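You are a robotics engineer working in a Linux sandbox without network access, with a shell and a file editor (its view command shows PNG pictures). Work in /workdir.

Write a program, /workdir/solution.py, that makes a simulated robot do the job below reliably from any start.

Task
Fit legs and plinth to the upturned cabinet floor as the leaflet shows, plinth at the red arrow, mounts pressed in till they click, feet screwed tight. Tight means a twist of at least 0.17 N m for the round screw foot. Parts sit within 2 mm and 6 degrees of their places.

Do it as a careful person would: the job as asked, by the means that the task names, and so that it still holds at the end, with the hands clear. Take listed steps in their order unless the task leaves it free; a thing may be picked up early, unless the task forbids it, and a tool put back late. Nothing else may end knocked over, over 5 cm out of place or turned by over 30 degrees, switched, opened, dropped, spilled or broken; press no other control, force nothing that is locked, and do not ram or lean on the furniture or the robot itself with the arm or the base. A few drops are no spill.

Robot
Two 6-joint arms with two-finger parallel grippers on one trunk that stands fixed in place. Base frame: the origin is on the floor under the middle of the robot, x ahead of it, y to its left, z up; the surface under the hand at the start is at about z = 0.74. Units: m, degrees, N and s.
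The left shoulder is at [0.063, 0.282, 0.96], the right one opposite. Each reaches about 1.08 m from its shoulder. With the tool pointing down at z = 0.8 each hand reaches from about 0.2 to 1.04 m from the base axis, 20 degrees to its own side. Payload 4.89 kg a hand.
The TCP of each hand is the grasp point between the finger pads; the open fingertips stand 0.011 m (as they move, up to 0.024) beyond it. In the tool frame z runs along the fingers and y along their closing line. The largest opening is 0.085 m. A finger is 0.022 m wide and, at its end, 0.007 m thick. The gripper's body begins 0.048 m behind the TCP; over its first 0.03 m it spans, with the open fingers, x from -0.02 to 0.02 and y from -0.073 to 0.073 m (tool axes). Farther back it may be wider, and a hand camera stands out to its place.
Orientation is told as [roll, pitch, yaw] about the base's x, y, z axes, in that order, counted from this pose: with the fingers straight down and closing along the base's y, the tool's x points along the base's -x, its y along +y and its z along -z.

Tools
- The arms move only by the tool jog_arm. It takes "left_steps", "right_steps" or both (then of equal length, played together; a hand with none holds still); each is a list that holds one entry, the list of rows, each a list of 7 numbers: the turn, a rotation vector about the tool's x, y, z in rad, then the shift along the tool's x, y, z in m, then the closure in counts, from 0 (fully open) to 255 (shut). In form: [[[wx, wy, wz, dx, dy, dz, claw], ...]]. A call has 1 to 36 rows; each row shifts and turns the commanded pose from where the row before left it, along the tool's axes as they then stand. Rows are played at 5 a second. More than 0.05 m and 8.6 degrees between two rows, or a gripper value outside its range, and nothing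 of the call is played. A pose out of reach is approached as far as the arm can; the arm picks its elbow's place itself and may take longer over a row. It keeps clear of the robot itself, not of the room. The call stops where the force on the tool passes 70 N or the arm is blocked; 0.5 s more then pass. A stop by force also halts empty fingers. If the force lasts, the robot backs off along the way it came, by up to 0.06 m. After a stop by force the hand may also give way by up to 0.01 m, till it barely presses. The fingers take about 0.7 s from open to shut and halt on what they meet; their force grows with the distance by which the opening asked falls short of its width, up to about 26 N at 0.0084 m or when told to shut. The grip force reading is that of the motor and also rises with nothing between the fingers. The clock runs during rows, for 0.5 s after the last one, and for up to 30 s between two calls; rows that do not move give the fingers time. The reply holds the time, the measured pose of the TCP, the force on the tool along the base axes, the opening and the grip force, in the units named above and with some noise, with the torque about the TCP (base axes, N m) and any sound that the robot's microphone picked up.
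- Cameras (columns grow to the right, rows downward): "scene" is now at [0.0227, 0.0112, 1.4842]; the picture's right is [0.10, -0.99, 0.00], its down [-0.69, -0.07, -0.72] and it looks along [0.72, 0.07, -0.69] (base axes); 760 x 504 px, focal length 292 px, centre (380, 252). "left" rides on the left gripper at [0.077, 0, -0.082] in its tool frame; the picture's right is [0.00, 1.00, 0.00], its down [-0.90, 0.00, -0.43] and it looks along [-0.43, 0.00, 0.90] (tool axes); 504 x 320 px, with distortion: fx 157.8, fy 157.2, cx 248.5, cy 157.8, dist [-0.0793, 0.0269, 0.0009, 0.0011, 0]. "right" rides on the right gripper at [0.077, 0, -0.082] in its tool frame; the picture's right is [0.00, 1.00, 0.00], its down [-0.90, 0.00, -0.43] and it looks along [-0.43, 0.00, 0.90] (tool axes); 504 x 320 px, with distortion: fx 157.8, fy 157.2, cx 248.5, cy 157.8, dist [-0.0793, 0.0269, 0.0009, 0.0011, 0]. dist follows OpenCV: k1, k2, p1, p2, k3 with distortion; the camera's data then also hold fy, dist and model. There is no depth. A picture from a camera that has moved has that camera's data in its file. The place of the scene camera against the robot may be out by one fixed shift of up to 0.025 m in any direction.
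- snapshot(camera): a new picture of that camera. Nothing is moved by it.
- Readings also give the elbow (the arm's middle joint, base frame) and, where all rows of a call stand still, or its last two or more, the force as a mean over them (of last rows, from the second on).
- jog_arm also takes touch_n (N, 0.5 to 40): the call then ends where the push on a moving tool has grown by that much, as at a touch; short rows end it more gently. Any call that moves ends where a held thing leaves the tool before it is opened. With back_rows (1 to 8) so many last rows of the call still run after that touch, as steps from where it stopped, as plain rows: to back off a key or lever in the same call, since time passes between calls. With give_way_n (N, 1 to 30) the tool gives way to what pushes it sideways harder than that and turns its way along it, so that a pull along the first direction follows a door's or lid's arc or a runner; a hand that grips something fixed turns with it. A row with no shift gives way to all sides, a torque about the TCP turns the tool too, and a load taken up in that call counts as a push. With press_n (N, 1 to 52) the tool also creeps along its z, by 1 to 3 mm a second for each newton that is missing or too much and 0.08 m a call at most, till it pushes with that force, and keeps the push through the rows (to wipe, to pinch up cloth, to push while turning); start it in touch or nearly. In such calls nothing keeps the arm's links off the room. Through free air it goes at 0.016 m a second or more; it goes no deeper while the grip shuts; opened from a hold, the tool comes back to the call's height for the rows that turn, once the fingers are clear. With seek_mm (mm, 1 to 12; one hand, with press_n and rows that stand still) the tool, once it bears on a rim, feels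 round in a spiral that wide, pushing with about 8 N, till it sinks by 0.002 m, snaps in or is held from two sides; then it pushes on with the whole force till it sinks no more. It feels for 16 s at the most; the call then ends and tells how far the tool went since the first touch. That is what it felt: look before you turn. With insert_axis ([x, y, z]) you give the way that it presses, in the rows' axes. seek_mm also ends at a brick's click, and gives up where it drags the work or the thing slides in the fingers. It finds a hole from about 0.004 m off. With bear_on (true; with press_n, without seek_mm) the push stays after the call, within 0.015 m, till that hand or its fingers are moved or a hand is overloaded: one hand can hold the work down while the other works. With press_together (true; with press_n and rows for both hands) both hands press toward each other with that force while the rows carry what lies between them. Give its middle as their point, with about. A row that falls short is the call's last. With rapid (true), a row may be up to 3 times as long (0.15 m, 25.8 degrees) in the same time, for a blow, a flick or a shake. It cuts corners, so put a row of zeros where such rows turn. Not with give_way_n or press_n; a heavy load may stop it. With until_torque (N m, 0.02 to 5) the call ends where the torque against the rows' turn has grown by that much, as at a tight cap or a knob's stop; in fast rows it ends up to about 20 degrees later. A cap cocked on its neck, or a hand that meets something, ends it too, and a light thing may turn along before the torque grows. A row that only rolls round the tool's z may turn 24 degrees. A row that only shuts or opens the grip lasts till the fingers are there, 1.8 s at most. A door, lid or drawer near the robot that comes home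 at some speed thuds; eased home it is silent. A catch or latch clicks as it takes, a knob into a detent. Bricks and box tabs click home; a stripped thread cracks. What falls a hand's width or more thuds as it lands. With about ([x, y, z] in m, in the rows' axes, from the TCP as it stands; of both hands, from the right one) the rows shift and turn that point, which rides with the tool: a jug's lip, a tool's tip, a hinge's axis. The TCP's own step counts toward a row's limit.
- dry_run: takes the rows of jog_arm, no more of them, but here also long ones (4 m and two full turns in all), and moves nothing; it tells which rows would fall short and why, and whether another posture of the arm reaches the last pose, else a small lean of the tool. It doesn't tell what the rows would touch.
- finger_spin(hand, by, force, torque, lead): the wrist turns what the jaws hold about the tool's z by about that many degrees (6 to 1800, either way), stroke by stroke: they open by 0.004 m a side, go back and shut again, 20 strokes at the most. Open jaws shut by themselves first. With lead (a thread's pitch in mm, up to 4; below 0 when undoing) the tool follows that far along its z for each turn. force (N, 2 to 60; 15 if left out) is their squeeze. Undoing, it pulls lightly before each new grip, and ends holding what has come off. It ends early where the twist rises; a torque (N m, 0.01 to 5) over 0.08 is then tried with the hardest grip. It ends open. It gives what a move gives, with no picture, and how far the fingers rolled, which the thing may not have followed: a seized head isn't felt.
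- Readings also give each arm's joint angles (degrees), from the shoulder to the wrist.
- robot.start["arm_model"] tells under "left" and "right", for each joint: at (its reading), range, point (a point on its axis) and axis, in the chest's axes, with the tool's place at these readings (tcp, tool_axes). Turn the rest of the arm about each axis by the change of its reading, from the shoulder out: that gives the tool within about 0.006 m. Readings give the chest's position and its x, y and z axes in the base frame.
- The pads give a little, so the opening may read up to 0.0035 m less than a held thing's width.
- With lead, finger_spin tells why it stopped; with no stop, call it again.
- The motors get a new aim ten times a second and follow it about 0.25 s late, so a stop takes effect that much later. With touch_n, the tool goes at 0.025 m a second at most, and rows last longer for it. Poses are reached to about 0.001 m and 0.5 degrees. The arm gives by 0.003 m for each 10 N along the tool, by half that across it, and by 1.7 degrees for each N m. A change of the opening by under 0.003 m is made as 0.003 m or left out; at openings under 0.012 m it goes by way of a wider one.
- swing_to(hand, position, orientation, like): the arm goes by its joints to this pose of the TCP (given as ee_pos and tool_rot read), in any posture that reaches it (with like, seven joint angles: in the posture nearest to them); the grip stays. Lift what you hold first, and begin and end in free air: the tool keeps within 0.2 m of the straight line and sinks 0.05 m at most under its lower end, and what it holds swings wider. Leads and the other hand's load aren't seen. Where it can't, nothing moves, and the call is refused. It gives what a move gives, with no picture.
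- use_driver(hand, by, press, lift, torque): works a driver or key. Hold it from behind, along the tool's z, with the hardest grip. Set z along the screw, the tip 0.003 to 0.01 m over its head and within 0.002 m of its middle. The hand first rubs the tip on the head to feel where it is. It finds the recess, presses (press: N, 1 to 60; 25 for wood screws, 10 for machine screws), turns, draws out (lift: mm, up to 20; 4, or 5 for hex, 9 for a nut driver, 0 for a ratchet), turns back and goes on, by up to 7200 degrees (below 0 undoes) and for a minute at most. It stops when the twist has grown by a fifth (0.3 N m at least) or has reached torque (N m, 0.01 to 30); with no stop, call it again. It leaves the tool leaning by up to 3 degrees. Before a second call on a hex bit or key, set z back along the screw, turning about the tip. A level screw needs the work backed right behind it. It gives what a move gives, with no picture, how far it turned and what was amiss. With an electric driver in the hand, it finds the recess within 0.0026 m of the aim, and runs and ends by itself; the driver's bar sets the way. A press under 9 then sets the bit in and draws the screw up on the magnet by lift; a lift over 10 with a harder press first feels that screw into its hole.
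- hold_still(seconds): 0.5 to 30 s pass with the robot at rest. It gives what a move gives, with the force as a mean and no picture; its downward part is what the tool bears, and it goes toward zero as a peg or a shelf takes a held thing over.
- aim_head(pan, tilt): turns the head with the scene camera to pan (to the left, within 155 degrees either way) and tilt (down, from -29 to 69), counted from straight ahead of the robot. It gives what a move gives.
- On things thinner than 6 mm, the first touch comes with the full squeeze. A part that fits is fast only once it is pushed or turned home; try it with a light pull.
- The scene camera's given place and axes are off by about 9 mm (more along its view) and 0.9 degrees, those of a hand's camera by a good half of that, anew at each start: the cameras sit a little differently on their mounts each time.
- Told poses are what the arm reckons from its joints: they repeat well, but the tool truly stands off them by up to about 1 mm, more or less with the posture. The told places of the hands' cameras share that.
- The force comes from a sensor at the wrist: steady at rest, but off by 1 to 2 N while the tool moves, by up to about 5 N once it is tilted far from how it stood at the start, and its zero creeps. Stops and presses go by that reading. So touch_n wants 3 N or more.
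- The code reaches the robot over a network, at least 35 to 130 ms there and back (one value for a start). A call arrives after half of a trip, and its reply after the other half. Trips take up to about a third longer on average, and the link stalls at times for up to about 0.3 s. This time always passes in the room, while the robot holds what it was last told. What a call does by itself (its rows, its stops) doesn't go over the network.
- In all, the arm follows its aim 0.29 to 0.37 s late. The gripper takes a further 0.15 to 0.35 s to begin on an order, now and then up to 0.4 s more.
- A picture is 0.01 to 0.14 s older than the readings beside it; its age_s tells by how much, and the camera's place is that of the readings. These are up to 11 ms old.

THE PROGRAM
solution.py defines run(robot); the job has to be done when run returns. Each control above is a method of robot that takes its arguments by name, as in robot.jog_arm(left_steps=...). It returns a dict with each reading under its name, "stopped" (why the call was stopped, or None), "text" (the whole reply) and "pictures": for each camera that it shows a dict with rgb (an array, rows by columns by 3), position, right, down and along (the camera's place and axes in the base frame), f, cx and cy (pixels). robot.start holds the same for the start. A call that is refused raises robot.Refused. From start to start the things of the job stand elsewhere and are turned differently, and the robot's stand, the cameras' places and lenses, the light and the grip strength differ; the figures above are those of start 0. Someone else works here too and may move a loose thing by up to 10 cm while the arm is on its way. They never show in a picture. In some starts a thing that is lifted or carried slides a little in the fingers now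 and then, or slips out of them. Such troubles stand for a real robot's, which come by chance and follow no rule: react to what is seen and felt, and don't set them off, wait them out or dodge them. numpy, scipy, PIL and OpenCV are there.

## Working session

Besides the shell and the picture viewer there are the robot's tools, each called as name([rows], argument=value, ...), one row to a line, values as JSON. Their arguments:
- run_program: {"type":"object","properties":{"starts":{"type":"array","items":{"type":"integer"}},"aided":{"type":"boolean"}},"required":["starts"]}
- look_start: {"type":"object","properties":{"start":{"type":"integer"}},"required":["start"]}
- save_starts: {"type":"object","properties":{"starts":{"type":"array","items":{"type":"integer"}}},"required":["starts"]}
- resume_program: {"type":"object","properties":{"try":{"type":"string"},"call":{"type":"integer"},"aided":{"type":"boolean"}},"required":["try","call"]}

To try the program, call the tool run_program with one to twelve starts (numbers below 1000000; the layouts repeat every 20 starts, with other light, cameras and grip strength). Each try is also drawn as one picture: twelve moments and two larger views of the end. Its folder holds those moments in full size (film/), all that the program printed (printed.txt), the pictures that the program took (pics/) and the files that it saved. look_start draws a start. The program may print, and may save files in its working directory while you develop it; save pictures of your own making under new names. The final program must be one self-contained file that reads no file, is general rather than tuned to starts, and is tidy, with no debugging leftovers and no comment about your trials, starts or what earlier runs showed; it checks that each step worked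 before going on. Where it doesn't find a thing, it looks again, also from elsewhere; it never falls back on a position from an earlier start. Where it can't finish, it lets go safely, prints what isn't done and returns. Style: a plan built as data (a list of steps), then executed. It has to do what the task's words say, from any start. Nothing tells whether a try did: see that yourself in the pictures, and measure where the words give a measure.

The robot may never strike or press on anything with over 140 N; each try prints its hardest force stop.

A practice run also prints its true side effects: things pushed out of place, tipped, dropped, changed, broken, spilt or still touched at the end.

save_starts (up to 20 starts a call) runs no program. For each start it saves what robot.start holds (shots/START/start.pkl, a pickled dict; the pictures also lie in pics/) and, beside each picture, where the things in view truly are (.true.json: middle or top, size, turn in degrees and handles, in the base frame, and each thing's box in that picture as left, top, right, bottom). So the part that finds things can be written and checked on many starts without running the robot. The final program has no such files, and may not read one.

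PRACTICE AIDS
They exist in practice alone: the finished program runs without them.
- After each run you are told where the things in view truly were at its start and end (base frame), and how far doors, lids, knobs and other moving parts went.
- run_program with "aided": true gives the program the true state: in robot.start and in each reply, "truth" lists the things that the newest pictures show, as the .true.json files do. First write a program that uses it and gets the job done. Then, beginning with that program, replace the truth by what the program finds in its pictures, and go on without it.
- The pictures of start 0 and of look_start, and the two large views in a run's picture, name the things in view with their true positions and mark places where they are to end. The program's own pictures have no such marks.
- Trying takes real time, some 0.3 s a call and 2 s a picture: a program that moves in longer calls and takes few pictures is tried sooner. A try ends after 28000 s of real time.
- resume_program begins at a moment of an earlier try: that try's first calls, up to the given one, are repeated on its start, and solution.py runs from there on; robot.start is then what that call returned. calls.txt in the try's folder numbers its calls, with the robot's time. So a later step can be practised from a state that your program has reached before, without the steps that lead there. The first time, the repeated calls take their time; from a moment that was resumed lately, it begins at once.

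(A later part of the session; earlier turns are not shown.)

```bash
cd /workdir; cat dev/m3_find.py dev/m4_arm.py
```

```text
def find_floor(view):
    """The floor's rough pose in a wide picture, and how well it matched: a white square with a red arrow."""
    grid = plan_grid((0.85, 0), 0.5, 0.6, FLOOR_Z, 4 * MM)
    plan = cv2.remap(view.picture["rgb"], view.project(grid).astype(np.float32), None, cv2.INTER_LINEAR).astype(np.float32)
    bright = np.percentile(plan.min(2), 98)
    white, red = ramp(plan.min(2) / bright, 0.7, 0.85), ramp((plan[..., 0] - plan[..., 1]) / bright, 0.15, 0.35)
    stencil, found = plan_grid((0, 0), 0.226, 0.226, 0, 4 * MM), []
    for yaw in range(0, 360, 3):
        x, y, _ = np.moveaxis(apply(turn("z", -yaw), stencil), 2, 0)
        out = np.maximum(abs(x), abs(y))
        inside, around, arrow = (np.float32(m / m.sum()) for m in (
            (out > 0.11) & (out < 0.138), (out > 0.143) & (out < 0.16), np.hypot(x, y + 0.095) < 0.02))
        scores = cv2.filter2D(white, -1, inside - around) + 2 * np.minimum(cv2.filter2D(red, -1, arrow), 0.2)
        k = np.unravel_index(scores.argmax(), scores.shape)
        found.append((scores[k], placed(turn("z", yaw), grid[k])))
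    return max(found, key=lambda f: f[0])


def dots(view):
    """Pixels of the small dark dots on light ground."""
    grey = view.picture["rgb"].astype(np.float32).mean(2)
    free = view.free.reshape(grey.shape)
    ground = cv2.morphologyEx(grey, cv2.MORPH_CLOSE, np.ones((19, 19), np.uint8))
    depth = (ground - grey) / np.maximum(ground, 1)
    labels, _ = ndimage.label((depth > 0.3) & (ground > 110))
    found = []
    for k, window in enumerate(ndimage.find_objects(labels), 1):
        window = tuple(slice(max(s.start - 3, 0), s.stop + 3) for s in window)
        dot = labels[window] == k
        if dot.sum() > 4 and max(dot.shape) < 25 and free[window].all() and depth[window].max() > 0.4:
            weights = np.clip(depth[window] - 0.08, 0, 0.4) * ndimage.binary_dilation(dot, np.ones((3, 3)))
            found.append(np.add(ndimage.center_of_mass(weights), [s.start for s in window])[::-1])
    return np.reshape(found, (-1, 2))


def hole_sightings(view, floor, reach):
    """Pairs (hole, pixel) of the floor's holes in a view; the floor may lie that far from the pose given."""
    pixels = dots(view)
    if len(pixels) == 0:
        return []
    best, pairs = 0, []
    for yaw, rise in itertools.product(np.linspace(-90, 90, 9) * reach, np.linspace(-0.25, 0.25, 9) * reach):
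        offsets = (apply(turn("z", yaw) @ inv(floor), view.on_level(pixels, floor[2, 3] + rise))[:, None] - HOLES)[..., :2]
        for offset in offsets[norm(offsets, axis=2) < reach]:
            misses = norm(offsets - offset, axis=2)
            score = np.maximum(1 - misses.min(0) / (9 * MM), 0).sum() - 0.5 * norm(offset) / reach
            if score > best:
                best, pairs = score, [(k, pixels[misses[:, k].argmin()]) for k in np.flatnonzero(misses.min(0) < 7 * MM)]
    return pairs


def calibrate(views, floor):
    """Finds a hand camera's offset and the floor's pose from the holes in several views of that camera.

    Returns the offset, the pose and the number of sightings that agree with them.
    """
    sightings = [(view, *map(np.array, zip(*pairs))) for view in views
                 if len(pairs := hole_sightings(view, floor, 0.08)) >= 4]
    spread = np.r_[5 * MM, 5 * MM, 9 * MM, [0.01] * 3, 0.1, 0.1, 1 * MM, 0.2]

    def floor_of(x):
        return floor @ shift(*(x * spread)[6:9]) @ twist(UP * x[9] * spread[9])

    def misses(x):
        for view in views:
            view.correct((x * spread)[:6])
        return np.concatenate([np.zeros(0)] + [(view.project(apply(floor_of(x), HOLES[holes])) - pixels).ravel()
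                                               for view, holes, pixels in sightings])

    x = np.zeros(10)
    for tolerance in (100, 30, 8, 3, 1, 0.5, 0.4, 0.4):
        now = misses(x)
        J = np.column_stack([(misses(x + 1e-4 * e) - now) / 1e-4 for e in np.eye(10)])
        weights = 25 / (1 + (now / tolerance) ** 2)
        x -= np.linalg.solve((J.T * weights) @ J + np.eye(10), J.T @ (weights * now) + x)
    return (x * spread)[:6], floor_of(x), (norm(misses(x).reshape(-1, 2), axis=1) < 0.7).sum()


def white_of(views, floor):
    """A camera's colour cast, from the pixels of the white floor that are not burnt out."""
    points = apply(floor, plan_grid((0, 0), 0.13, 0.13, 0, 6 * MM).reshape(-1, 3))
    colours = []
    for view in views:
        index = view.index(view.project(points))
        smooth = cv2.blur(view.picture["rgb"], (3, 3)).reshape(-1, 3)
        colours.append(smooth[index[view.free[index] > 0]].astype(float))
    colours = np.vstack(colours)
    usable = colours[(colours.max(1) < 247) & (colours.min(1) > 0.75 * np.median(colours.min(1)))]
    return np.median(usable / usable.mean(1, keepdims=True), 0) if len(usable) > 50 else np.ones(3)


def slide(shape, pose, views, reach, yaws):
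    """The pose within reach on the same level, and turned by one of the yaws, whose edges fit the views best."""
    steps = np.arange(-reach, reach + MM, 3 * MM)
    moves = np.array(list(itertools.product(steps, steps, [0])))
    middle = apply(pose, shape.middle)
    poses = [shift(*middle) @ turn("z", yaw) @ shift(*-middle) @ pose for yaw in yaws]
    scores = np.zeros((len(poses), len(moves)))
    for view in views:
        edges = visible(shape, pose, view, ())[0]
        edges = edges[::len(edges) // 120 + 1]
        for score, turned in zip(scores, poses):
            pixels, slopes = view.slopes(apply(turned, shape.points[edges]))
            phases = (edge_normals(shape, edges, turned[:3, :3].T, slopes) @ (1, -1j)) ** 2
            score += (phases @ view.grain[view.index(pixels[:, None] + moves @ slopes)]).real
    best = np.unravel_index(scores.argmax(), scores.shape)
    return shift(*moves[best[1]]) @ poses[best[0]]


def find_board(shape, views, pose, reach):
    """Finds a tray or the leaflet within reach of a pose, by its tone lying just inside its rim and not outside."""
    board, step = shape.solids[0], reach / 8
    rim = np.array([p for p in itertools.product(*[np.linspace(-1, 1, 9) if h > 0.05 else [0] for h in board.half])
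                    if np.abs(p).max() == 1])
    probes = apply(board.frame, np.array([rim * (board.half - step), rim * (board.half + step)]))
    moves = np.array(list(itertools.product(np.arange(-8, 9) * step, np.arange(-8, 9) * step, [0])))
    poses = [pose @ turn("z", yaw) for yaw in range(-18, 19, 3)]
    points = np.array([apply(p, probes) for p in poses])[:, None] + moves[:, None, None]
    scores = 0
    for view in views:
        index = view.index(view.project(points))
        tone = view.tones[shape.tone][index].astype(np.float32)
        scores += ((tone[:, :, 0] - tone[:, :, 1]) * view.free[index].all(2)).mean(2)
    best = np.unravel_index(scores.argmax(), scores.shape)
    pose = slide(shape, shift(*moves[best[1]]) @ poses[best[0]], views, 0.042, np.linspace(-4, 4, 7))
    pose = refine(shape, pose, views, (), (3, 2, 2, 1.5), (4, 4, 1, 0.2, 0.2, 1.5))
    return Part(shape, pose, match(shape, pose, views))


def clash(a, b):
    """Whether two parts would have to share the same room."""
    distance = norm(a.middle - b.middle)
    if distance > a.shape.radius + b.shape.radius or a.shape in TRAYS or b.shape in TRAYS:
        return False
    return distance < 18 * MM or min(p.distance(apply(q.pose, q.shape.skin)).min() for p, q in ((a, b), (b, a))) < -6 * MM


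def likely_parts(shapes, views, centre, reach, known):
    """Everything within reach (x, y) of centre that looks like one of the shapes and is not a known part."""
    found = []
    for shape in {PLINTH, VENT} & set(shapes):
        for pose in outline_guesses(shape, views, centre, reach, 5):
            found.append(best_fit(shape, twins(shape, pose), best_views(views, pose[:3, 3], 6), known))
    for tone, count in ((DARK, 14), (GREY, 8), (ORANGE, 3)):
        small = [s for s in shapes if s.tone == tone and s is not VENT]
        spots = [spot for spot in (blobs(views, tone, centre, reach, known) if small else [])
                 if all(p.shape in TRAYS or p.distance(spot) > 6 * MM for p in known)]
        for spot, shape in itertools.product(spots[:count], small):
            near = best_views(views, spot, 4)
            if len(near) > 1:
                found.append(best_fit(shape, guesses(shape, spot, near, spread=18 * MM, count=3), near, known))
    return found


def sift(candidates, wanted, known):
    """The best candidates that clash neither with the known parts nor with each other; wanted lists their shapes."""
    wanted, chosen = list(wanted), []
    for part in sorted(candidates, key=lambda p: -p.score * (1.8 if p.shape is VENT else 1)):
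        low = apply(part.pose, part.shape.corners)[:, 2].min()
        if (part.shape in wanted and part.score > 0.24 and TABLE_Z - 6 * MM < low < FLOOR_Z + 15 * MM
                and not any(clash(part, other) for other in known + chosen)):
            wanted.remove(part.shape)
            chosen.append(part)
    return chosen
# -------------------------------------------------------------------- arms

OPEN = 0.085
EMPTY = 0.007
CAMERA = np.array([0.077, 0, -0.082])
DOWN = np.diag([-1.0, 1, -1, 1])


@functools.lru_cache(None)
def hand_balls(gap):
    """Balls (x, y, z, radius) in the tool frame that fill the fingers, the gripper and its camera."""
    half, tip = gap / 2 / MM, fingertip(gap) / MM
    finger = [(x, half + 3.5, tip - z, 3.5) for x in (-7.8, -2.6, 2.6, 7.8) for z in (3.2, 8, 13, 18)]
    finger += [(x, half + 6.5, tip - z, 6.5) for x in (-5.5, 5.5) for z in (24, 32)]
    finger += [(x, half + 15, tip - 44, 13) for x in (-4, 4)]
    finger += [(x, (half + 15) * (1 - f) + 45 * f, (tip - 44) * (1 - f) - 80 * f, 16) for x in (-4, 4) for f in (0.4, 0.9)]
    finger += [(-7, 18, -63, 15), (7, 18, -63, 15), (0, 22, -95, 32), (88, 12, -102, 23), (-45, 12, -98, 19), (-45, 12, -122, 19)]
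    balls = np.vstack([finger, np.multiply(finger, (1, -1, 1, 1)), [
        (0, 0, -68, 20), (0, 0, -100, 39), (0, 0, -135, 42), (0, 0, -175, 45),
        (58, 0, -120, 18)]])
    return balls * MM


class Balls:
    """An obstacle made of balls."""

    def __init__(self, middles, radii):
        self.middles, self.radii = middles, radii
        self.bounds = (middles - radii[:, None]).min(0), (middles + radii[:, None]).max(0)

    def distance(self, points):
        return (cdist(points, self.middles) - self.radii).min(1)


def rotations(axis, angles):
    return Rotation.from_rotvec(np.outer(angles, axis)).as_matrix()


def swing(axis, a, b):
    """The angles about an axis from directions a to directions b."""
    return np.arctan2(np.cross(a, b) @ axis, (a * b).sum(-1) - (a @ axis) * (b @ axis))


class Arm:
    """One arm: its kinematics, its readings, its plain moves and its camera."""

    def __init__(self, robot, side):
        self.robot, self.side, self.sign = robot, side, 1 if side == "left" else -1
        model, chest, joints = robot.start["arm_model"][side], robot.start["chest position"], [0, 1, 3, 4, 5, 6]
        self.at, self.limits = np.radians(model["at"])[joints], np.radians(model["range"])[joints]
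        self.limits += np.radians([(5, -5), (5, -5), (8, -12), (8, -8), (200, -20), (4, -4)])
        self.points, self.axes = np.add(model["point"], chest)[joints], unit(np.array(model["axis"])[joints])
        self.rest = np.eye(4)
        self.rest[:3, :3] = Rotation.from_matrix(np.transpose(model["tool_axes"])).as_matrix()
        self.rest[:3, 3] = np.add(model["tcp"], chest)
        self.hand_length = (self.rest[:3, 3] - self.points[4]) @ self.rest[:3, 2]
        self.offset, self.white, self.bias = np.zeros(6), np.ones(3), np.zeros(3)
        self.claw, self.heard = 0, ""
        self.part = self.grip = self.lost_at = None
        self.read(robot.start)
        self.aim = self.pose

    def forward(self, q):
        """Tool poses for rows of joint angles, with the places of the joints."""
        R, t, joints = np.eye(3)[None], np.zeros((len(q), 3)), []
        for point, axis, angles in zip(self.points, self.axes, (q - self.at).T):
            joints.append(R @ point + t)
            R = R @ rotations(axis, angles)
            t = joints[-1] - R @ point
        tools = np.tile(np.eye(4), (len(q), 1, 1))
        tools[:, :3, :3], tools[:, :3, 3] = R, t
        return tools @ self.rest, np.stack(joints, 1)

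    def inverse(self, tools):
        """Joint angles for tool poses, in the posture of the start, and which of the poses are within reach."""
        P, A, (x0, _, z0, tcp) = self.points, self.axes, self.rest[:3].T

        def undo(axis, angles, *vectors):
            return [(rotations(axis, -angles) @ v[..., None])[..., 0] for v in vectors]

        def flat(v):
            return v - np.multiply.outer(v @ A[1], A[1])

        wrist0 = tcp - self.hand_length * z0
        x, z, wrist = tools[:, :3, 0], tools[:, :3, 2], tools[:, :3, 3] - self.hand_length * tools[:, :3, 2] - P[0]
        aside = (wrist0 - P[0]) @ A[1]
        ahead = np.sqrt(np.maximum(norm(wrist[:, :2], axis=1) ** 2 - aside ** 2, 0))
        pan = swing(A[0], np.outer(ahead, unit(flat(wrist0 - P[0]) * (1, 1, 0))) + aside * A[1], wrist)
        x, z, wrist = undo(A[0], pan, x, z, wrist)
        link = unit(np.cross(A[1], z)) * np.sign(np.cross(A[1], z0) @ A[4])
        span = flat(wrist + P[0] - (wrist0 - P[4]) @ A[4] * link - P[1])
        upper, fore = flat(P[2] - P[1]), flat(P[3] - P[2])
        cosine = ((span ** 2).sum(1) - upper @ upper - fore @ fore) / (2 * norm(upper) * norm(fore))
        elbow = np.sign(swing(A[1], upper, fore)) * np.arccos(np.clip(cosine, -1, 1)) - swing(A[1], upper, fore)
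        lift = swing(A[1], upper + rotations(A[1], elbow) @ fore, span)
        pitch = swing(A[1], A[4], link)
        x, z = undo(A[1], pitch, x, z)
        yaw = swing(A[4], z0, z)
        roll = swing(A[5], x0, *undo(A[4], yaw, x))
        q = self.at + np.column_stack([pan, lift, elbow * (A[2] @ A[1]), (pitch - lift - elbow) * (A[3] @ A[1]), yaw, roll])
        middle = self.limits.mean(1)
        q = (q - middle + np.pi) % (2 * np.pi) + middle - np.pi
        return q, ((q > self.limits[:, 0]) & (q < self.limits[:, 1])).all(1)

    def reaches(self, tool):
        return self.inverse(tool[None])[1][0]

    def balls(self, q, gaps, loaded=False):
        """For rows of joint angles: the middles of balls that fill the hand, wrist and forearm, and their radii.

        With loaded, points on the part that the hand holds come along.
        """
        tools, joints = self.forward(q)
        hand = np.array([hand_balls(round(gap, 3)) for gap in np.broadcast_to(gaps, len(q))])
        if loaded and self.part:
            load = apply(self.grip, self.part.shape.points[::len(self.part.shape.points) // 90 + 1])
            hand = np.concatenate([hand, np.tile(np.pad(load, ((0, 0), (0, 1))), (len(q), 1, 1))], 1)
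        wrist = tools[:, :3, 3] - self.hand_length * tools[:, :3, 2]
        links = [a + (b - a) * f for a, b, fractions in (
            (wrist, joints[:, 4], (0, 0.5, 1, 1.15)), (joints[:, 4], joints[:, 3], (0.4, 0.8, 1.1)),
            (joints[:, 3], joints[:, 2], (0.15, 0.3, 0.45, 0.6))) for f in fractions]
        middles = hand[..., :3] @ tools[:, :3, :3].transpose(0, 2, 1) + tools[:, None, :3, 3]
        return np.concatenate([middles, np.stack(links, 1)], 1), np.r_[hand[0, :, 3], np.full(len(links), 0.058)]

    def body(self):
        """The arm as it stands, with what it holds."""
        middles, radii = self.balls(self.inverse(self.pose[None])[0], self.gap, True)
        return Balls(middles[0], radii)

    def read(self, reply):
        def value(name):
            return np.array(reply[f"{self.side}_{name}"], float)

        turned = twist(Rotation.from_euler("xyz", value("tool_rot"), True).as_rotvec())
        self.pose = placed(turned @ DOWN, value("ee_pos") - self.bias)
        self.force, self.torque, self.gap = value("contact_force"), value("torque"), float(value("finger_gap"))
        self.heard += str(reply.get("heard", ""))
        return reply

    def play(self, poses, **options):
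        """Moves the tool through poses that lie a row apart; returns why it was stopped, if it was."""
        steps = [inv(a) @ b for a, b in zip([self.aim, *poses], poses)]
        rows = [[*map(float, rotvec_of(step)), *map(float, step[:3, 3]), self.claw] for step in steps]
        for first in range(0, len(rows), 36):
            reply = self.read(self.robot.jog_arm(**{f"{self.side}_steps": [rows[first:first + 36]]}, **options))
            self.aim = self.pose if reply["stopped"] or "press_n" in options else poses[min(first + 36, len(rows)) - 1]
            if self.part and (self.gap < EMPTY or "left the tool" in str(reply["stopped"])):
                self.settle(1.5)
                raise Trouble(f"something fell from the {self.part.shape.name}")
            if reply["stopped"]:
                return reply["stopped"]
        return None

    def line(self, goal, stride=0.02, **options):
        """Moves the tool straight to a pose, by at most stride in a row."""
        distance, degrees = apart(self.aim, goal)
        count = int(max(distance / stride, degrees / 5)) + 1
        return self.play([between(self.aim, goal, (k + 1) / count) for k in range(count)], **options)

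    def push(self, way, force, stride=5 * MM):
        """Shifts the tool until it meets that force; returns how far it fell short."""
        goal = shift(*way) @ self.aim
        return (goal - self.pose)[:3, 3] @ unit(way) if self.line(goal, stride, touch_n=force) else 0.0

    def trim(self, goal, tolerance=0.3 * MM):
        """Brings the tool to within tolerance (and as many degrees as mm) of a pose close by, in free air."""
        for _ in range(4):
            if apart(self.pose, self.aim)[0] > 2 * MM:
                self.settle()
            distance, degrees = apart(self.pose, goal)
            if max(distance, degrees * MM) < tolerance:
                return
            self.aim = self.pose
            if self.line(goal, 5 * MM, touch_n=9):
                break
        if apart(self.pose, goal)[0] > tolerance + 2 * MM:
            raise Trouble("the arm did not get to its place")

    def turning_pace(self):
        """The degrees in a row by which the tool can be turned about an upright line."""
        return 18 if angle(self.aim[:3, 2], -UP) < 4 else 8

    def twist(self, axis):
        """The torque on the tool about the upright line through that point."""
        return (self.torque + np.cross(self.pose[:3, 3] - axis, self.force))[2]

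    def settle(self, seconds=0.5):
        """Takes readings at rest, and notes where a part was lost."""
        self.read(self.robot.hold_still(seconds=seconds))
        if self.part and self.gap < EMPTY:
            name, self.part, self.lost_at = self.part.shape.name, None, self.pose[:3, 3]
            raise Trouble(f"the {name} slipped out of the fingers")

    def fingers(self, gap):
        """Opens the fingers to about that gap, letting go, or shuts them for a gap of 0."""
        self.claw, self.part = int(np.interp(gap, (0, OPEN), (255, 0))), None
        self.play([self.aim])

    def look(self, holder=None, error=None):
        """A view from the hand's camera; with a holder, it is set in the tool frame of that arm."""
        (holder or self).settle()
        picture = self.robot.snapshot(camera=self.side)["pictures"][self.side]
        hands = [(shift(*self.bias) @ arm.pose, arm.gap) for arm in {self, holder or self}]
        frame = (inv(holder.pose) if holder else np.eye(4)) @ shift(*-self.bias)
        return View(picture, self.offset, self.white, hands, frame, error)
```

```bash
cd /workdir; cat dev/m5_bench.py dev/m6_grasps.py dev/m8_plan.py
```

```text
# ------------------------------------------------------------------- bench

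SAFE_Z = TABLE_Z + 0.115
STANDOFF = 0.055
SIGHT = np.array([-0.14, 0, 0.99])
DETOURS = [(0, 0), (0.03, 0.006), (0.06, 0.015), (0.1, 0.03), (0.14, 0.05), (0.12, 0.15), (0.24, 0.2)]


class Bench:
    """What is known to stand on the bench, and the ways that the arms can take among it."""

    def __init__(self, arms, floor):
        self.arms, self.floor = arms, Part(FLOOR, floor)
        self.boards = [Part(LEAFLET, shift(floor[0, 3] + 0.17, floor[1, 3], TABLE_Z))]
        self.loose, self.fitted = [], []

    def things(self, but=None):
        return [p for p in (self.floor, *self.boards, *self.loose, *self.fitted) if p is not but]

    def other(self, arm):
        return next(a for a in self.arms if a is not arm)

    def move_floor(self, pose):
        move = pose @ inv(self.floor.pose)
        for part in (self.floor, *self.fitted):
            part.pose = move @ part.pose

    def clearance(self, middles, radii, obstacles):
        """For each row of balls, its least gap to the table and the obstacles; 0.03 stands for plenty."""
        radii = np.broadcast_to(radii, middles.shape[:2])
        gaps = np.minimum(middles[..., 2] - TABLE_Z, 0.72 - abs(middles[..., 1] - self.floor.pose[1, 3])) - radii
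        for obstacle in obstacles:
            low, high = obstacle.bounds
            near = np.maximum(low - middles, middles - high).max(2) - radii < 0.03
            if near.any():
                gaps[near] = np.minimum(gaps[near], obstacle.distance(middles[near]) - radii[near])
        return np.minimum(gaps.min(1), 0.03)

    def effort(self, arm, tools, gaps, rise=0.0, but=None):
        """What it costs to work at each of these tool poses, coming in along the fingers or down from rise above.

        Leaning and scant room cost; a pose that cannot be had costs infinity.
        """
        lean = np.degrees(np.arccos(np.clip(-tools[:, 2, 2], -1, 1)))
        gaps, room = np.broadcast_to(gaps, len(tools)), np.where(lean < 66, 0.03, -1)
        stations = [tools, backed(tools, STANDOFF / 3), backed(tools, STANDOFF)]
        stations += [lifted(tools, rise / 2), lifted(tools, rise)] if rise else []
        for station in stations:
            live = np.flatnonzero(room > -MM)
            if len(live):
                q, reached = arm.inverse(station[live])
                room[live[~reached]], live = -1, live[reached]
            if len(live):
                room[live] = np.minimum(room[live], self.clearance(*arm.balls(q[reached], gaps[live]), self.things(but)))
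        return np.where(room > -MM, (lean / 30) ** 2 + (np.maximum(4 - room / MM, 0) / 2.2) ** 2, np.inf)

    def route(self, arm, goal):
        """Tool poses, a row apart, that lead to the goal clear of everything, and the arm's lowest point at each.

        Where it can, the way crosses the bench above SAFE_Z.
        """
        def via(tool, up, inward):
            return shift(*(UP * up + unit((arm.points[0] - tool[:3, 3]) * (1, 1, 0)) * inward)) @ tool

        obstacles, stride, fallback = [*self.things(), self.other(arm).body()], 0.03 if arm.part else 0.045, None
        for first, second in sorted(itertools.product(DETOURS, DETOURS), key=lambda d: np.sum(d)):
            corners, reached = arm.inverse(np.array([arm.aim, via(arm.aim, *first), via(goal, *second), goal]))
            if not (reached[3] and (reached[1] or not any(first)) and reached[2]):
                continue
            fine = np.vstack([np.linspace(a, b, 60) for a, b in zip(corners, corners[1:])])
            tools = arm.forward(fine)[0]
            steps = np.array([apart(a, b) for a, b in zip(tools, tools[1:])])
            rows = np.r_[0, np.cumsum((steps / (stride, 7.5)).max(1) + 1e-9)]
            marks = np.linspace(0, rows[-1], 3 * int(rows[-1] + 1) + 1)
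            q = np.column_stack([np.interp(marks, rows, angles) for angles in fine.T])
            tools, (middles, radii) = arm.forward(q)[0], arm.balls(q, arm.gap, True)
            room, low = self.clearance(middles, radii, obstacles), (middles[..., 2] - radii).min(1)
            away = np.array([tools[:, :3, 3] - tools[k, :3, 3] for k in (0, -1)])
            needed = np.minimum((room[[0, -1], None] - 2 * MM + 0.05 * norm(away, axis=2)).min(0), 0.016)
            if (room >= needed).all():
                way = list(tools[3::3]), low[3::3]
                if (low[norm(away[..., :2], axis=2).min(0) > 0.03] > SAFE_Z).all():
                    return way
                fallback = way if fallback is None or (low < SAFE_Z).sum() < 3 * (fallback[1] < SAFE_Z).sum() else fallback
        return fallback

    def travel(self, arm, goal, tolerance=3 * MM):
        """Takes the tool to a pose; the last of the way down among the parts is felt out."""
        found = self.route(arm, goal)
        if not found:
            raise Trouble("no free way for the arm")
        poses, low = found
        high = max((k + 1 for k, z in enumerate(low) if z > SAFE_Z - 0.02), default=0)
        for leg, options in ((poses[:high], {}), (poses[high:], {"touch_n": 9})):
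            if leg:
                if stopped := arm.play(leg, **options):
                    raise Trouble(f"the arm did not get through: {stopped}")
                arm.trim(leg[-1], tolerance)

    def park(self, arm):
        home = shift(0.45, self.floor.pose[1, 3] + 0.48 * arm.sign, 1.05) @ DOWN
        if apart(arm.aim, home)[0] > 0.02:
            self.travel(arm, home)

    def engage(self, arm):
        """Makes room for an arm."""
        self.park(self.other(arm))

    def look_at(self, arm, point, yaw, pitch, distance):
        """A list with the view of a point from about that side, empty if the hand cannot get there."""
        for lean, more in itertools.product(range(0, 45, 5), (0, 0.04)):
            tool = turn("y", -lean) @ turn("z", yaw * arm.sign) @ turn("y", pitch) @ DOWN
            tool = placed(tool, point - tool[:3, :3] @ (CAMERA + SIGHT * (distance + more)))
            q, reached = arm.inverse(np.array([tool, shift(0.01) @ tool]))
            if (reached.all() and tool[2, 3] > SAFE_Z + 0.015
                    and self.clearance(*arm.balls(q[:1], arm.gap), self.things())[0] > 0.02 and self.route(arm, tool)):
                self.travel(arm, tool, 10 * MM)
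                return [arm.look()]
        return []


# ------------------------------------------------------------------ grasps

SPARE = 0.011
PITCHES = [*range(-180, 180, 15), -22, -7, 7, 22]
X, Y, Z = np.eye(3)


class Grasps:
    """The ways to hold a shape: tool poses in its frame, with the width held and a cost for a poor hold.

    A pinch gives the middle between the pads, their closing line, the width, how far the fingertips may reach
    past the middle (all in mm) and a cost; the hand may come from any side about the closing line.
    """

    def __init__(self, shape, pinches):
        rows = []
        for middle, closing, width, depths, cost in pinches:
            along = Y if abs(closing[2]) > 0.5 else -Z
            frame = np.eye(4)
            frame[:3] = np.column_stack([np.cross(closing, along), closing, along, np.multiply(middle, MM)])
            for pitch, depth in itertools.product(PITCHES, depths):
                tool = frame @ turn("y", pitch) @ shift(z=depth * MM - fingertip(width * MM))
                shut, wide = hand_balls(width * MM + 2 * MM), hand_balls(width * MM + SPARE)
                balls = np.vstack([shut, wide, wide - (0, 0, 0.015, 0), wide - (0, 0, 0.03, 0)])
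                if (shape.distance(apply(tool, balls[:, :3])) - balls[:, 3]).min() > 0.9 * MM:
                    rows.append((tool, width * MM, cost + 0.06 * (max(depths) - depth)))
        self.tools, self.widths, self.costs = map(np.array, zip(*rows))


GRASPS = {shape: Grasps(shape, pinches) for shape, pinches in {
    MOUNT: [*[((0, 0, z), turn("z", yaw)[:3, 0], 42.8, (5, 9), cost + abs(yaw) / 300)
              for z, cost in ((15, 0), (19, 0.4)) for yaw in (-60, -30, 0, 30, 60)],
            ((0, 0, 2), X, 55.6, (9,), 0.8), ((0, 0, 2), Y, 45.8, (9,), 0.8)],
    LEG: [((0, 0, 48), X, 27.8, (6, 11, 16, 22), 0), ((0, 0, 36), X, 27.8, (6, 10), 0.3),
          ((0, 0, 11), X, 33.4, (7, 12), 0.5), ((0, 0, -12), X, 24, (6, 10), 0.8)],
    CATCH: [*[((0, 0, 8), s * X, 38.6, (1, 5), 0) for s in (1, -1)],
            *[((0, -10, 8), s * Y, 58.7, (1, 5), 0.6) for s in (1, -1)]],
    FOOT: [((0, 0, 6), X, 50.8, (3, 7, 12), 0), ((0, 0, -15), X, 17.2, (6, 10), 0.5)],
    PLINTH: [((0, 0, 42), s * Y, 16, (8, 14), 0) for s in (1, -1)],
    VENT: [*[((x, 0, 30), Y, 21.8, (6, 11, 16), abs(x) / 50) for x in (-30, 0, 30)],
           *[((x, 0, 19), s * Z, 50, (4, 8), 0.5) for x in (-42, -20, 0, 20, 42) for s in (1, -1)]],
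}.items()}

Options = collections.namedtuple("Options", "costs tools gaps")


def best_of(costs, tools, gaps):
    """For each grasp (last axis of costs), the cheapest of its variants."""
    best = costs.argmin(0), np.arange(costs.shape[1])
    return Options(costs[best], tools[best], np.broadcast_to(gaps, costs.shape)[best])


def pick_options(bench, arm, part):
    """For each grasp, the best way to take the part by it; the hand leans sideways only where it has to."""
    grasps, found = GRASPS[part.shape], []
    level = np.array(part.shape.alike(part.pose)[::2 if part.shape is FOOT else 1])[:, None] @ grasps.tools
    for lean in (0, 5, -5, 10, -10, 16, -16):
        tools = level @ shift(z=0.015) @ turn("x", lean) @ shift(z=-0.015)
        gaps = np.broadcast_to(np.minimum(grasps.widths + SPARE + abs(lean) * 0.6 * MM, OPEN), tools.shape[:2])
        costs = bench.effort(arm, tools.reshape(-1, 4, 4), gaps.ravel(), 0.04, part).reshape(gaps.shape)
        found.append((costs + abs(lean) / 5 + np.abs(tools[..., 0, 0] + 1) * 0.03, tools, gaps))
        if lean <= 0 and min(f[0].min() for f in found) < 2.5:
            break
    return best_of(*map(np.concatenate, zip(*found)))


def strokes(arm, tools, costs):
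    """For tool poses in steps of 10 degrees round a foot (first axis): how far the hand can screw on from each."""
    q = arm.inverse(tools.reshape(-1, 4, 4))[0].reshape(*costs.shape, 6)
    free = np.isfinite(costs) & np.roll(np.isfinite(costs), 1, 0) & (np.abs(q - np.roll(q, 1, 0)).max(-1) < 0.5)
    return 10 * np.array([np.roll(free[::-1], k + 1, 0).argmin(0) for k in range(len(free))])


def place_options(bench, arm, part, seat, rise, grasps, widths):
    """For each grasp, the best way to bring a part down on its seat by it; a foot wants room for long strokes."""
    tools = np.array(part.shape.alike(seat))[:, None] @ grasps
    gaps = np.broadcast_to(np.minimum(widths + SPARE, OPEN), tools.shape[:2])
    costs = bench.effort(arm, tools.reshape(-1, 4, 4), gaps.ravel(), rise, part).reshape(gaps.shape)
    if part.shape is FOOT:
        lengths = strokes(arm, tools, costs)
        costs = np.where(lengths >= 40, costs + 150 / (lengths + 1), np.inf)
    return best_of(costs + np.abs(tools[..., 0, 0] + 1) * 0.03, tools, gaps)


def hands_room(first, second):
    """The gap between two hands, each given as (tool pose, width held), as either opens and draws back."""
    def hand(tool, width, moving):
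        wide = hand_balls(round(min(width + SPARE, OPEN), 3))
        balls = np.vstack([wide - (0, 0, back, 0) for back in (0, 0.015, 0.035)]) if moving else hand_balls(round(width, 3))
        return Balls(apply(tool, balls[:, :3]), balls[:, 3])

    pairs = ((hand(*first, True), hand(*second, False)), (hand(*second, True), hand(*first, False)))
    return min((still.distance(moving.middles) - moving.radii).min() for moving, still in pairs)


def meeting(bench, giver, given, taker, taken):
    """A pose in which one hand can take a part from the other, or None; the holds are (tool pose, width)."""
    a, b = given[0][:3, 2], taken[0][:3, 2]
    across = unit(a - b)
    down = unit(np.cross(np.cross(across, a + b + 0.01 * given[0][:3, 0]), across))
    level = np.eye(4)
    level[:3, :3] = np.cross(across, down) * giver.sign, -across * giver.sign, -down
    turns = [turn("z", yaw) @ turn("x", roll) @ turn("y", spin) @ level
             for yaw, roll, spin in itertools.product((-25, 0, 25), (-20, 0, 20), range(-180, 180, 20))]
    x, y = bench.floor.pose[:2, 3]
    spots = [shift(x + dx, y / 2, SAFE_Z + dz) for dx, dz in itertools.product((-0.07, 0), (0.03, 0.07, 0.12))]
    poses = (np.array(spots)[:, None] @ turns).reshape(-1, 4, 4)
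    costs = 12 * poses[:, 2, 3]
    for arm, (tool, _) in ((giver, given), (taker, taken)):
        costs += (poses @ tool)[:, 2, 2] + sum(np.where(arm.inverse(backed(poses @ tool, back))[1], 0, np.inf)
                                               for back in (-0.01, STANDOFF + 0.01))
    for k in np.argsort(costs)[:min(np.isfinite(costs).sum(), 25)]:
        bodies = [arm.balls(arm.inverse(np.array([backed(poses[k] @ tool, back) for back in (0, STANDOFF)]))[0], width)
                  for arm, (tool, width) in ((giver, given), (taker, taken))]
        wrists = [Balls(middles[0, -11:], radii[-11:]) for middles, radii in bodies]
        if all(bench.clearance(*body, [*bench.things(), wrist]).min() > 0.02 for body, wrist in zip(bodies, wrists[::-1])):
            return poses[k]
    return None


def passing(bench, shape, giver, holds, hold_costs, taker, take_costs):
    """The cheapest way to pass a part on: (which of the giver's holds, the taker's grasp, the part's pose) or None."""
    grasps = GRASPS[shape]
    costs = np.add.outer(hold_costs, take_costs + grasps.costs)
    for k in np.argsort(costs, axis=None)[:min(np.isfinite(costs).sum(), 2500)]:
        i, j = np.unravel_index(k, costs.shape)
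        taken = grasps.tools[j], grasps.widths[j]
        if angle(holds[i][0][:3, 2], taken[0][:3, 2]) > 55 and hands_room(holds[i], taken) > 3.5 * MM:
            pose = meeting(bench, giver, holds[i], taker, taken)
            if pose is not None:
                return i, j, pose
    return None



def lookouts(bench, holder, watcher):
    """Yields the poses of half a turn in which the holder shows its part, with a pose from which the watcher sees it.

    The two hands lean toward each other, so that the part stands against the white floor.
    """
    depth, distance = apply(holder.grip, holder.part.shape.middle)[2], 0.14 + holder.part.shape.radius
    sight = turn("y", -np.degrees(np.arctan2(SIGHT[0], SIGHT[2]))) @ shift(*-CAMERA)
    sites = itertools.product((0.14, 0.17, 0.2, 0.24, 0.28, 0.33), (0, 0.05, 0.1, 0.15), (50, 60, 40), (0, 20, -20), (0, 180))
    for height, near, lean, yaw, side in sorted(sites, key=lambda s: s[0] + s[1] / 2 + (abs(s[2] - 50) + abs(s[3]) / 2) / 600):
        site = (shift(*bench.floor.pose[:3, 3]) @ shift(-near, 0, height) @ turn("z", yaw + 90 * holder.sign)
                @ shift(-min(height / np.tan(np.radians(lean)), 0.13)) @ turn("y", lean) @ DOWN)
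        shows = np.array([site @ turn("z", side + roll) @ shift(z=-depth) for roll in range(-90, 91, 15)])
        q, reached = holder.inverse(shows)
        if not reached.all() or np.abs(np.diff(q, axis=0)).max() > 0.5:
            continue
        middles, radii = holder.balls(q, holder.gap, True)
        if (middles[..., 2] - radii).min() < SAFE_Z + 5 * MM or bench.clearance(middles, radii, bench.things()).min() < 0.02:
            continue
        swept = Balls(middles.reshape(-1, 3), np.tile(radii, len(q)))
        posts = np.array([site @ shift(distance) @ turn("y", -90) @ turn("z", spin) @ sight for spin in range(0, 360, 45)])
        q, reached = watcher.inverse(posts)
        room = bench.clearance(*watcher.balls(q, watcher.gap), [*bench.things(), swept])
        if (fine := reached & (room > 0.025)).any():
            yield list(shows), posts[fine][posts[fine, 0, 0].argmin()]

# -------------------------------------------------------------------- plan

# A step fits parts of one shape to seats (mm, in the floor's frame). The part meets its host entry mm above the
# seat and is pushed down with force N. It may have pegs to feel for their holes with, have to click, have to be
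# screwed down the last thread mm, have to pass the catches wide mm farther out, or have play to be taken out (exact).
Step = collections.namedtuple("Step", "shape seats host entry force feel click thread wide exact", defaults=(0,) * 5)

PLAN = [
    Step(MOUNT, [(x, y, 1.2) for x, y in SITES], FLOOR, entry=11, force=38, feel=True, click=True),
    Step(LEG, [(x, y, 27.3) for x, y in SITES], MOUNT, entry=19, force=12, feel=True),
    Step(CATCH, [(x, y, 49.6) for x, y in SITES[:2]], LEG, entry=39, force=8),
    Step(FOOT, [(x, y, 89.3) for x, y in SITES], LEG, entry=23, force=10, feel=True, thread=12),
    Step(PLINTH, [(0, -126, 0)], FLOOR, entry=22, force=12, wide=3.5, exact=True),
    Step(VENT, [(0, -126, 54)], PLINTH, entry=53, force=12, exact=True),
]

# How far (mm and degrees) a host may stand off its place.
SLACK = {FLOOR: (2, 2, 0.1, 0.05, 0.05, 0.5), MOUNT: (1.5, 1.5, 0.2, 0.2, 0.2, 1.5), LEG: (1.5, 1.5, 0.2, 1, 1, 2),
         PLINTH: (2, 2, 0.2, 0.5, 0.5, 0.5)}


def run(robot):
    job, todo = Job(robot, PLAN), [(step, list(step.seats)) for step in PLAN]
    try:
        job.persist(job.take_stock)
        for step, seats in todo:
            while seats:
                seats.remove(job.persist(job.fit, step, seats))
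                print(f"{step.shape.name} fitted")
    except Trouble as trouble:
        print(f"stopped: {trouble}; not fitted:", ", ".join(f"{len(seats)} x {step.shape.name}" for step, seats in todo if seats))
    if job.bench:
        try:
            job.persist(job.stand_back)
        except Trouble:
            print("the hands could not be taken clear")
```

```bash
cd /workdir; sed -n 1,290p dev/m7_job.py
```

```text
# --------------------------------------------------------------------- job

FLOOR_LOOKS = [(0, -25), (-60, -15), (-100, 0), (-20, 10), (55, 0)]
SIDE_LOOKS = [(-0.1, 0.26, 0, 5), (-0.03, 0.26, 35, -25), (0.14, 0.31, 0, -5),
              (0.14, 0.45, -25, -12), (-0.06, 0.44, -35, -25), (-0.1, 0.42, 0, 10)]
HOVER = 0.05
FINE = (3, 2, 2, 1.5, 1)
NUDGES = [(0, 0), (0, 1), (0, -1), (2.3, 0), (-2.3, 0), (0, 2.2), (0, -2.2)]
WEIGHTS = {PLINTH: 3.2, VENT: 1.0}
PASSING_COST = 3.5
THREAD_PITCH = 2 * MM
TWIST = 0.3

# The part that was last let go on its seat, with the tool's pose at that time (in the floor's frame) and the width held.
Placed = collections.namedtuple("Placed", "arm part seat tool width")


class Job:
    """The skills that the plan is made of."""

    def __init__(self, robot, plan):
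        self.robot, self.plan = robot, plan
        self.arms = [Arm(robot, side) for side in ("left", "right")]
        self.bench = self.doubt = self.placed = None
        self.mistakes = []
        self.rng, self.setbacks = np.random.default_rng(0), 0

    # ---- finding things

    def sight_floor(self):
        """The floor's rough pose, from the head camera."""
        for pan in (None, 0, 25, -25):
            if pan is not None:
                for arm in self.arms:
                    arm.line(lifted(arm.aim, max(1.05 - arm.aim[2, 3], 0)), touch_n=9)
                    arm.line(shift(0.45, 0.5 * arm.sign, 1.05) @ DOWN)
                self.robot.aim_head(pan=pan, tilt=45)
            score, floor = find_floor(View(self.robot.snapshot(camera="scene")["pictures"]["scene"]))
            if score > 0.75:
                return floor
        raise Trouble("the cabinet floor is not to be seen")

    def floor_views(self, arm, spin=0):
        self.bench.engage(arm)
        return [view for yaw, pitch in FLOOR_LOOKS
                for view in self.bench.look_at(arm, self.bench.floor.pose[:3, 3], yaw + spin, pitch, 0.24)]

    def side_views(self, arm, spin=0):
        return [view for x, y, yaw, pitch in SIDE_LOOKS
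                for view in self.bench.look_at(arm, self.bench.floor.pose[:3, 3] + (x, y * arm.sign, 0), yaw + spin, pitch, 0.29)]

    def take_stock(self):
        """Finds the floor, calibrates the hand cameras on its holes, and finds the trays, the leaflet and the parts."""
        bench = self.bench = Bench(self.arms, self.sight_floor())
        views = {}
        for arm in self.arms:
            shots = self.floor_views(arm, 15 * self.setbacks)
            arm.offset, floor, count = calibrate(shots, bench.floor.pose)
            if count < 16:
                raise Trouble("the floor's holes are not to be seen")
            if not views or apart(floor, bench.floor.pose)[0] > 8 * MM:
                bench.move_floor(placed(floor, np.r_[floor[:2, 3], FLOOR_Z]))
            arm.white, arm.bias = white_of(shots, floor), arm.bias + (floor - bench.floor.pose)[:3, 3]
            views[arm] = [View(v.picture, arm.offset, arm.white, v.hands, shift(*-arm.bias)) for v in shots] + self.side_views(arm)
        x, y = bench.floor.pose[:2, 3]
        bench.boards = [find_board(LEAFLET, sum(views.values(), []), shift(x + 0.22, y, TABLE_Z), 0.12)]
        for arm in self.arms:
            trays = [find_board(t, views[arm], shift(x, y + 0.31 * arm.sign, TABLE_Z + 9 * MM), 0.09) for t in TRAYS]
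            bench.boards.append(max(trays, key=lambda t: t.score))
        self.update([(views[arm], (x + 0.02, y + 0.32 * arm.sign), (0.35, 0.34)) for arm in self.arms])

    def held(self):
        return [Part(arm.part.shape, arm.pose @ arm.grip) for arm in self.arms if arm.part]

    def missing(self):
        """The shapes of the parts that the plan needs and that are not accounted for."""
        have = [p.shape for p in (*self.bench.loose, *self.bench.fitted, *self.held())]
        return [step.shape for step in self.plan for _ in step.seats[have.count(step.shape):]]

    def update(self, regions):
        """Brings the loose parts up to date in regions given as (views, centre, reach)."""
        bench = self.bench
        for (views, centre, reach), part in itertools.product(regions, list(bench.loose)):
            near = best_views(views, part.middle, 4)
            if part in bench.loose and len(near) > 1 and (np.abs(part.middle[:2] - centre) < reach).all():
                if best_fit(part.shape, [part.pose], near, bench.things(part)).score < 0.7 * min(part.score, 0.45):
                    bench.loose.remove(part)
        wanted, known = self.missing(), bench.things()
        candidates = [p for region in regions for p in likely_parts(wanted, *region, known)]
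        for part, mistake in itertools.product(candidates, self.mistakes):
            if part.shape is mistake.shape and norm(part.middle - mistake.middle) < 0.025:
                part.score *= 0.8
        bench.loose += sift(candidates, wanted, known)

    def search(self, point):
        """Looks over the surroundings of a point for parts that have moved."""
        arm = self.arms[0] if point[1] > 0 else self.arms[1]
        self.bench.engage(arm)
        arm.fingers(OPEN)
        views = [view for yaw, pitch in ((-60, -20), (0, -28), (0, 5), (60, -20))
                 for view in self.bench.look_at(arm, np.r_[point[:2], FLOOR_Z], yaw, pitch, 0.27)]
        self.update([(views, point[:2], (0.2, 0.2))])

    def survey(self):
        """Looks over the whole bench again, from new sides."""
        regions, spin = [], self.rng.uniform(-30, 30)
        for arm in self.arms:
            arm.fingers(OPEN)
            regions.append((self.floor_views(arm, spin) + self.side_views(arm, spin),
                            self.bench.floor.pose[:2, 3] + (0.02, 0.32 * arm.sign), (0.38, 0.36)))
        self.update(regions)

    def follow_floor(self, views, rough):
        """Brings the floor's pose up to date from views that show it near a rough pose; returns whether they do."""
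        others = self.bench.fitted + self.held()
        seen = refine(FLOOR, rough, views, others, (5, 4, 3, 2, 1.5, 1), (4, 4, 0.1, 0.05, 0.05, 1.5))
        if match(FLOOR, seen, views, others) < 0.36:
            return False
        self.bench.move_floor(shift(*seen[:2, 3], FLOOR_Z) @ turn("z", heading(seen)))
        return True

    def close_views(self, arm, part, yaws):
        """Up to two views of a part from close by."""
        self.bench.engage(arm)
        views = []
        for yaw in yaws:
            if len(views) < 2:
                views += self.bench.look_at(arm, part.middle, yaw, -18, 0.16 + 0.7 * part.shape.radius)
        return views

    def inspect(self, arm, part):
        """Measures a loose part from close by; returns the views."""
        bench, shape = self.bench, part.shape
        views = self.close_views(arm, part, np.add((-45, 45, 0, 90, -90), self.rng.uniform(-25, 25) * bool(self.setbacks)))
        if views:
            poses = twins(shape, part.pose) + (guesses(shape, part.middle, views) if shape.radius < 0.06 else [])
            seen = best_fit(shape, poses, views, bench.things(part))
            seen = levelled(seen, views, bench.things(part)) if shape is FOOT else seen
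            if seen.score > 0.6 * min(part.score, 0.5):
                part.pose, part.score = seen.pose, seen.score
                return views
        bench.loose.remove(part)
        self.mistakes.append(part)
        self.doubt = part.middle
        raise Trouble(f"the {shape.name} is not where it seemed to be")

    def gauge(self, arm):
        """Measures how the part sits in the fingers, with the other hand's camera and the hand's own."""
        bench, watcher, shape, error = self.bench, self.bench.other(arm), arm.part.shape, np.zeros(3)
        bench.engage(arm)
        for shows, post in itertools.islice(lookouts(bench, arm, watcher), self.setbacks, self.setbacks + 6):
            shows = min(shows, shows[::-1], key=lambda poses: apart(arm.aim, poses[0])[1])
            if bench.route(arm, shows[0]):
                bench.travel(arm, shows[0])
                if bench.route(watcher, post):
                    break
        else:
            raise Trouble(f"there is no room to look at the {shape.name} in the fingers")
        watcher.fingers(OPEN)
        bench.travel(watcher, post)
        views = [arm.look(arm), watcher.look(arm, error)]
        for quarter in (shows[1:7], shows[7:]):
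            arm.play(quarter, rapid=True)
            views.append(watcher.look(arm, error))
        bench.park(watcher)
        slack = (6, 1, 6, 0.1, 12, 8) if shape in (PLINTH, VENT) else (6, 2, 6, 4, 12, 8)
        seen = best_fit(shape, [arm.grip, *slips(shape, arm.grip, views[1::2])], views, (), slack)
        if seen.score < 0.15:
            raise Trouble(f"the {shape.name} cannot be made out in the fingers")
        arm.grip = seen.pose

    # ---- taking hold

    def seat_pose(self, seat):
        return self.bench.floor.pose @ shift(*np.multiply(seat, MM))

    def places(self, arm, part, step, seat):
        """The options for bringing a part to its seat: by the grasp that the arm has on it, or else by every grasp."""
        grasps = GRASPS[step.shape]
        tools, widths = (inv(arm.grip)[None], np.array([arm.gap])) if arm.part is part else (grasps.tools, grasps.widths)
        return place_options(self.bench, arm, part, self.seat_pose(seat), step.entry * MM + HOVER, tools, widths)

    def choose(self, step, seats):
        """Pairs the loose parts with the open seats; returns the easiest pair and the arm that fetches its part.

        A part that lies on the floor goes first, as it may be in the way of the others.
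        """
        bench, own = self.bench, GRASPS[step.shape].costs
        parts = [p for p in bench.loose if p.shape is step.shape]
        parts = [p for p in parts if bench.floor.distance(p.middle) < p.shape.radius][:1 if self.setbacks < 4 else 0] or parts
        picks = [[pick_options(bench, arm, part).costs + own for arm in self.arms] for part in parts]
        places = [[self.places(arm, parts[0], step, seat).costs for arm in self.arms] for seat in seats]
        costs = np.array([[[min((pick[k] + place[k]).min(), pick[k].min() + min((place[1 - k] + own).min(), 30) + PASSING_COST, 99.0)
                            for k in (0, 1)] for place in places] for pick in picks])
        costs += self.jitter(costs.shape)
        costs += [[[0.5 * abs(p.middle[1] - arm.aim[1, 3] / 2 - 0.15 * arm.sign) + 20 * max(-p.middle[1] * arm.sign - 0.15, 0)
                    + 2 * p.tries[arm] for arm in self.arms]] for p in parts]
        i, j = min(zip(*linear_sum_assignment(costs.min(2))), key=lambda pair: costs[pair].min())
        return parts[i], seats[j], self.arms[costs[i, j].argmin()]

    def best_grasp(self, arm, part, step, seat):
        """Which grasp to take a loose part by, the tool's pose for it and the opening."""
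        grasps, other = GRASPS[part.shape], self.bench.other(arm)
        picks = pick_options(self.bench, arm, part)
        costs = picks.costs + grasps.costs + self.jitter(len(grasps.costs))
        if np.isinf(costs).all():
            raise Trouble(f"the {part.shape.name} cannot be got at")
        direct, onward = costs + self.places(arm, part, step, seat).costs, self.places(other, part, step, seat).costs
        best = direct.argmin() if np.isfinite(direct).any() else costs.argmin()
        if direct.min() > costs.min() + (onward + grasps.costs).min() + PASSING_COST:
            found = passing(self.bench, part.shape, arm, list(zip(grasps.tools, grasps.widths)), costs, other, onward)
            best = found[0] if found else best
        return best, picks.tools[best], picks.gaps[best]

    def take(self, arm, tool, width):
        """From the standoff, goes in to the tool pose and shuts the fingers on that width, or else backs out."""
        opening = arm.gap
        arm.trim(backed(tool, STANDOFF))
        if arm.push(tool[:3, 2] * STANDOFF, 7) < 3 * MM:
            arm.fingers(0)
            if abs(arm.gap - width) < 4.5 * MM:
                return
            arm.fingers(opening)
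        arm.line(backed(tool, STANDOFF))
        raise Trouble("the fingers did not get round the part")

    def fetch(self, step, seats):
        """Picks up a part for one of the seats; returns the arm that holds it and that seat."""
        bench, shape = self.bench, step.shape
        if not any(p.shape is shape for p in bench.loose):
            self.survey()
            if not any(p.shape is shape for p in bench.loose):
                raise Trouble(f"no {shape.name} is to be found")
        part, seat, arm = self.choose(step, seats)
        part.tries[arm] += 1
        arm.fingers(OPEN)
        views = self.inspect(arm, part)
        grasp, tool, gap = self.best_grasp(arm, part, step, seat)
        self.doubt = part.middle
        bench.travel(arm, backed(tool, STANDOFF))
        view, others, unladen = arm.look(), bench.things(part), arm.force[2]
        seen = refine(shape, part.pose, [*views, view], others, FINE, (3, 3, 3, 1, 1, 4))
        if match(shape, seen, [view], others) < 0.4 * min(part.score, 0.5):
            raise Trouble(f"the {shape.name} is no longer where it was")
        tool, part.pose = seen @ inv(part.pose) @ tool, seen
        arm.fingers(gap)
        self.take(arm, tool, GRASPS[shape].widths[grasp])
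        bench.loose.remove(part)
        held = inv(GRASPS[shape].tools[grasp])
        arm.part, arm.grip = part, min(shape.alike(held), key=lambda grip: apart(arm.pose @ grip, seen)[1])
        arm.push(UP * 0.04, 15)
        arm.settle()
        if unladen - arm.force[2] > WEIGHTS.get(shape, 0.4) + 1.8:
            arm.line(tool, 5 * MM, touch_n=15)
            bench.loose.append(part)
            self.let_go(arm, gap)
            raise Trouble(f"the {shape.name} is caught in something")
        self.doubt = None
        return arm, seat

    def hand_over(self, giver, take_costs):
        """Passes the part to the other hand; returns whether there was a way to."""
        bench, part = self.bench, giver.part
        taker, grasps = bench.other(giver), GRASPS[part.shape]
        if not (found := passing(bench, part.shape, giver, [(inv(giver.grip), giver.gap)], [0], taker, take_costs)):
            return False
        grasp, width = grasps.tools[found[1]], grasps.widths[found[1]]
        bench.travel(giver, found[2] @ inv(giver.grip))
        taker.fingers(width + SPARE)
        bench.travel(taker, backed(giver.pose @ giver.grip @ grasp, STANDOFF))
        giver.settle()
        self.take(taker, giver.pose @ giver.grip @ grasp, width)
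        taker.part, taker.grip = part, inv(grasp)
        self.let_go(giver)
        return True

    def let_go(self, arm, gap=None):
        arm.fingers(gap or arm.gap + SPARE)
        arm.push(-arm.aim[:3, 2] * STANDOFF, 12)

    def put_down(self, arm):
        """Lays what the arm holds on a free spot of the bench."""
        bench, (x, y) = self.bench, self.bench.floor.pose[:2, 3]
        tools = np.array([shift(x + dx, y + dy * arm.sign, 1) @ turn("z", yaw) @ DOWN for dx, dy, yaw in
                          itertools.product(np.linspace(-0.08, 0.12, 6), np.linspace(0, 0.48, 13), (-90, -45, 0, 45, 90))])
        middles, radii = arm.balls(arm.inverse(tools)[0], arm.gap, True)
        tools[:, 2, 3] -= (middles[..., 2] - radii).min(1) - FLOOR_Z - 0.025
        q, reached = arm.inverse(tools)
        room = np.where(reached & arm.inverse(lifted(tools, 0.08))[1], bench.clearance(*arm.balls(q, arm.gap, True), bench.things()), -1)
```

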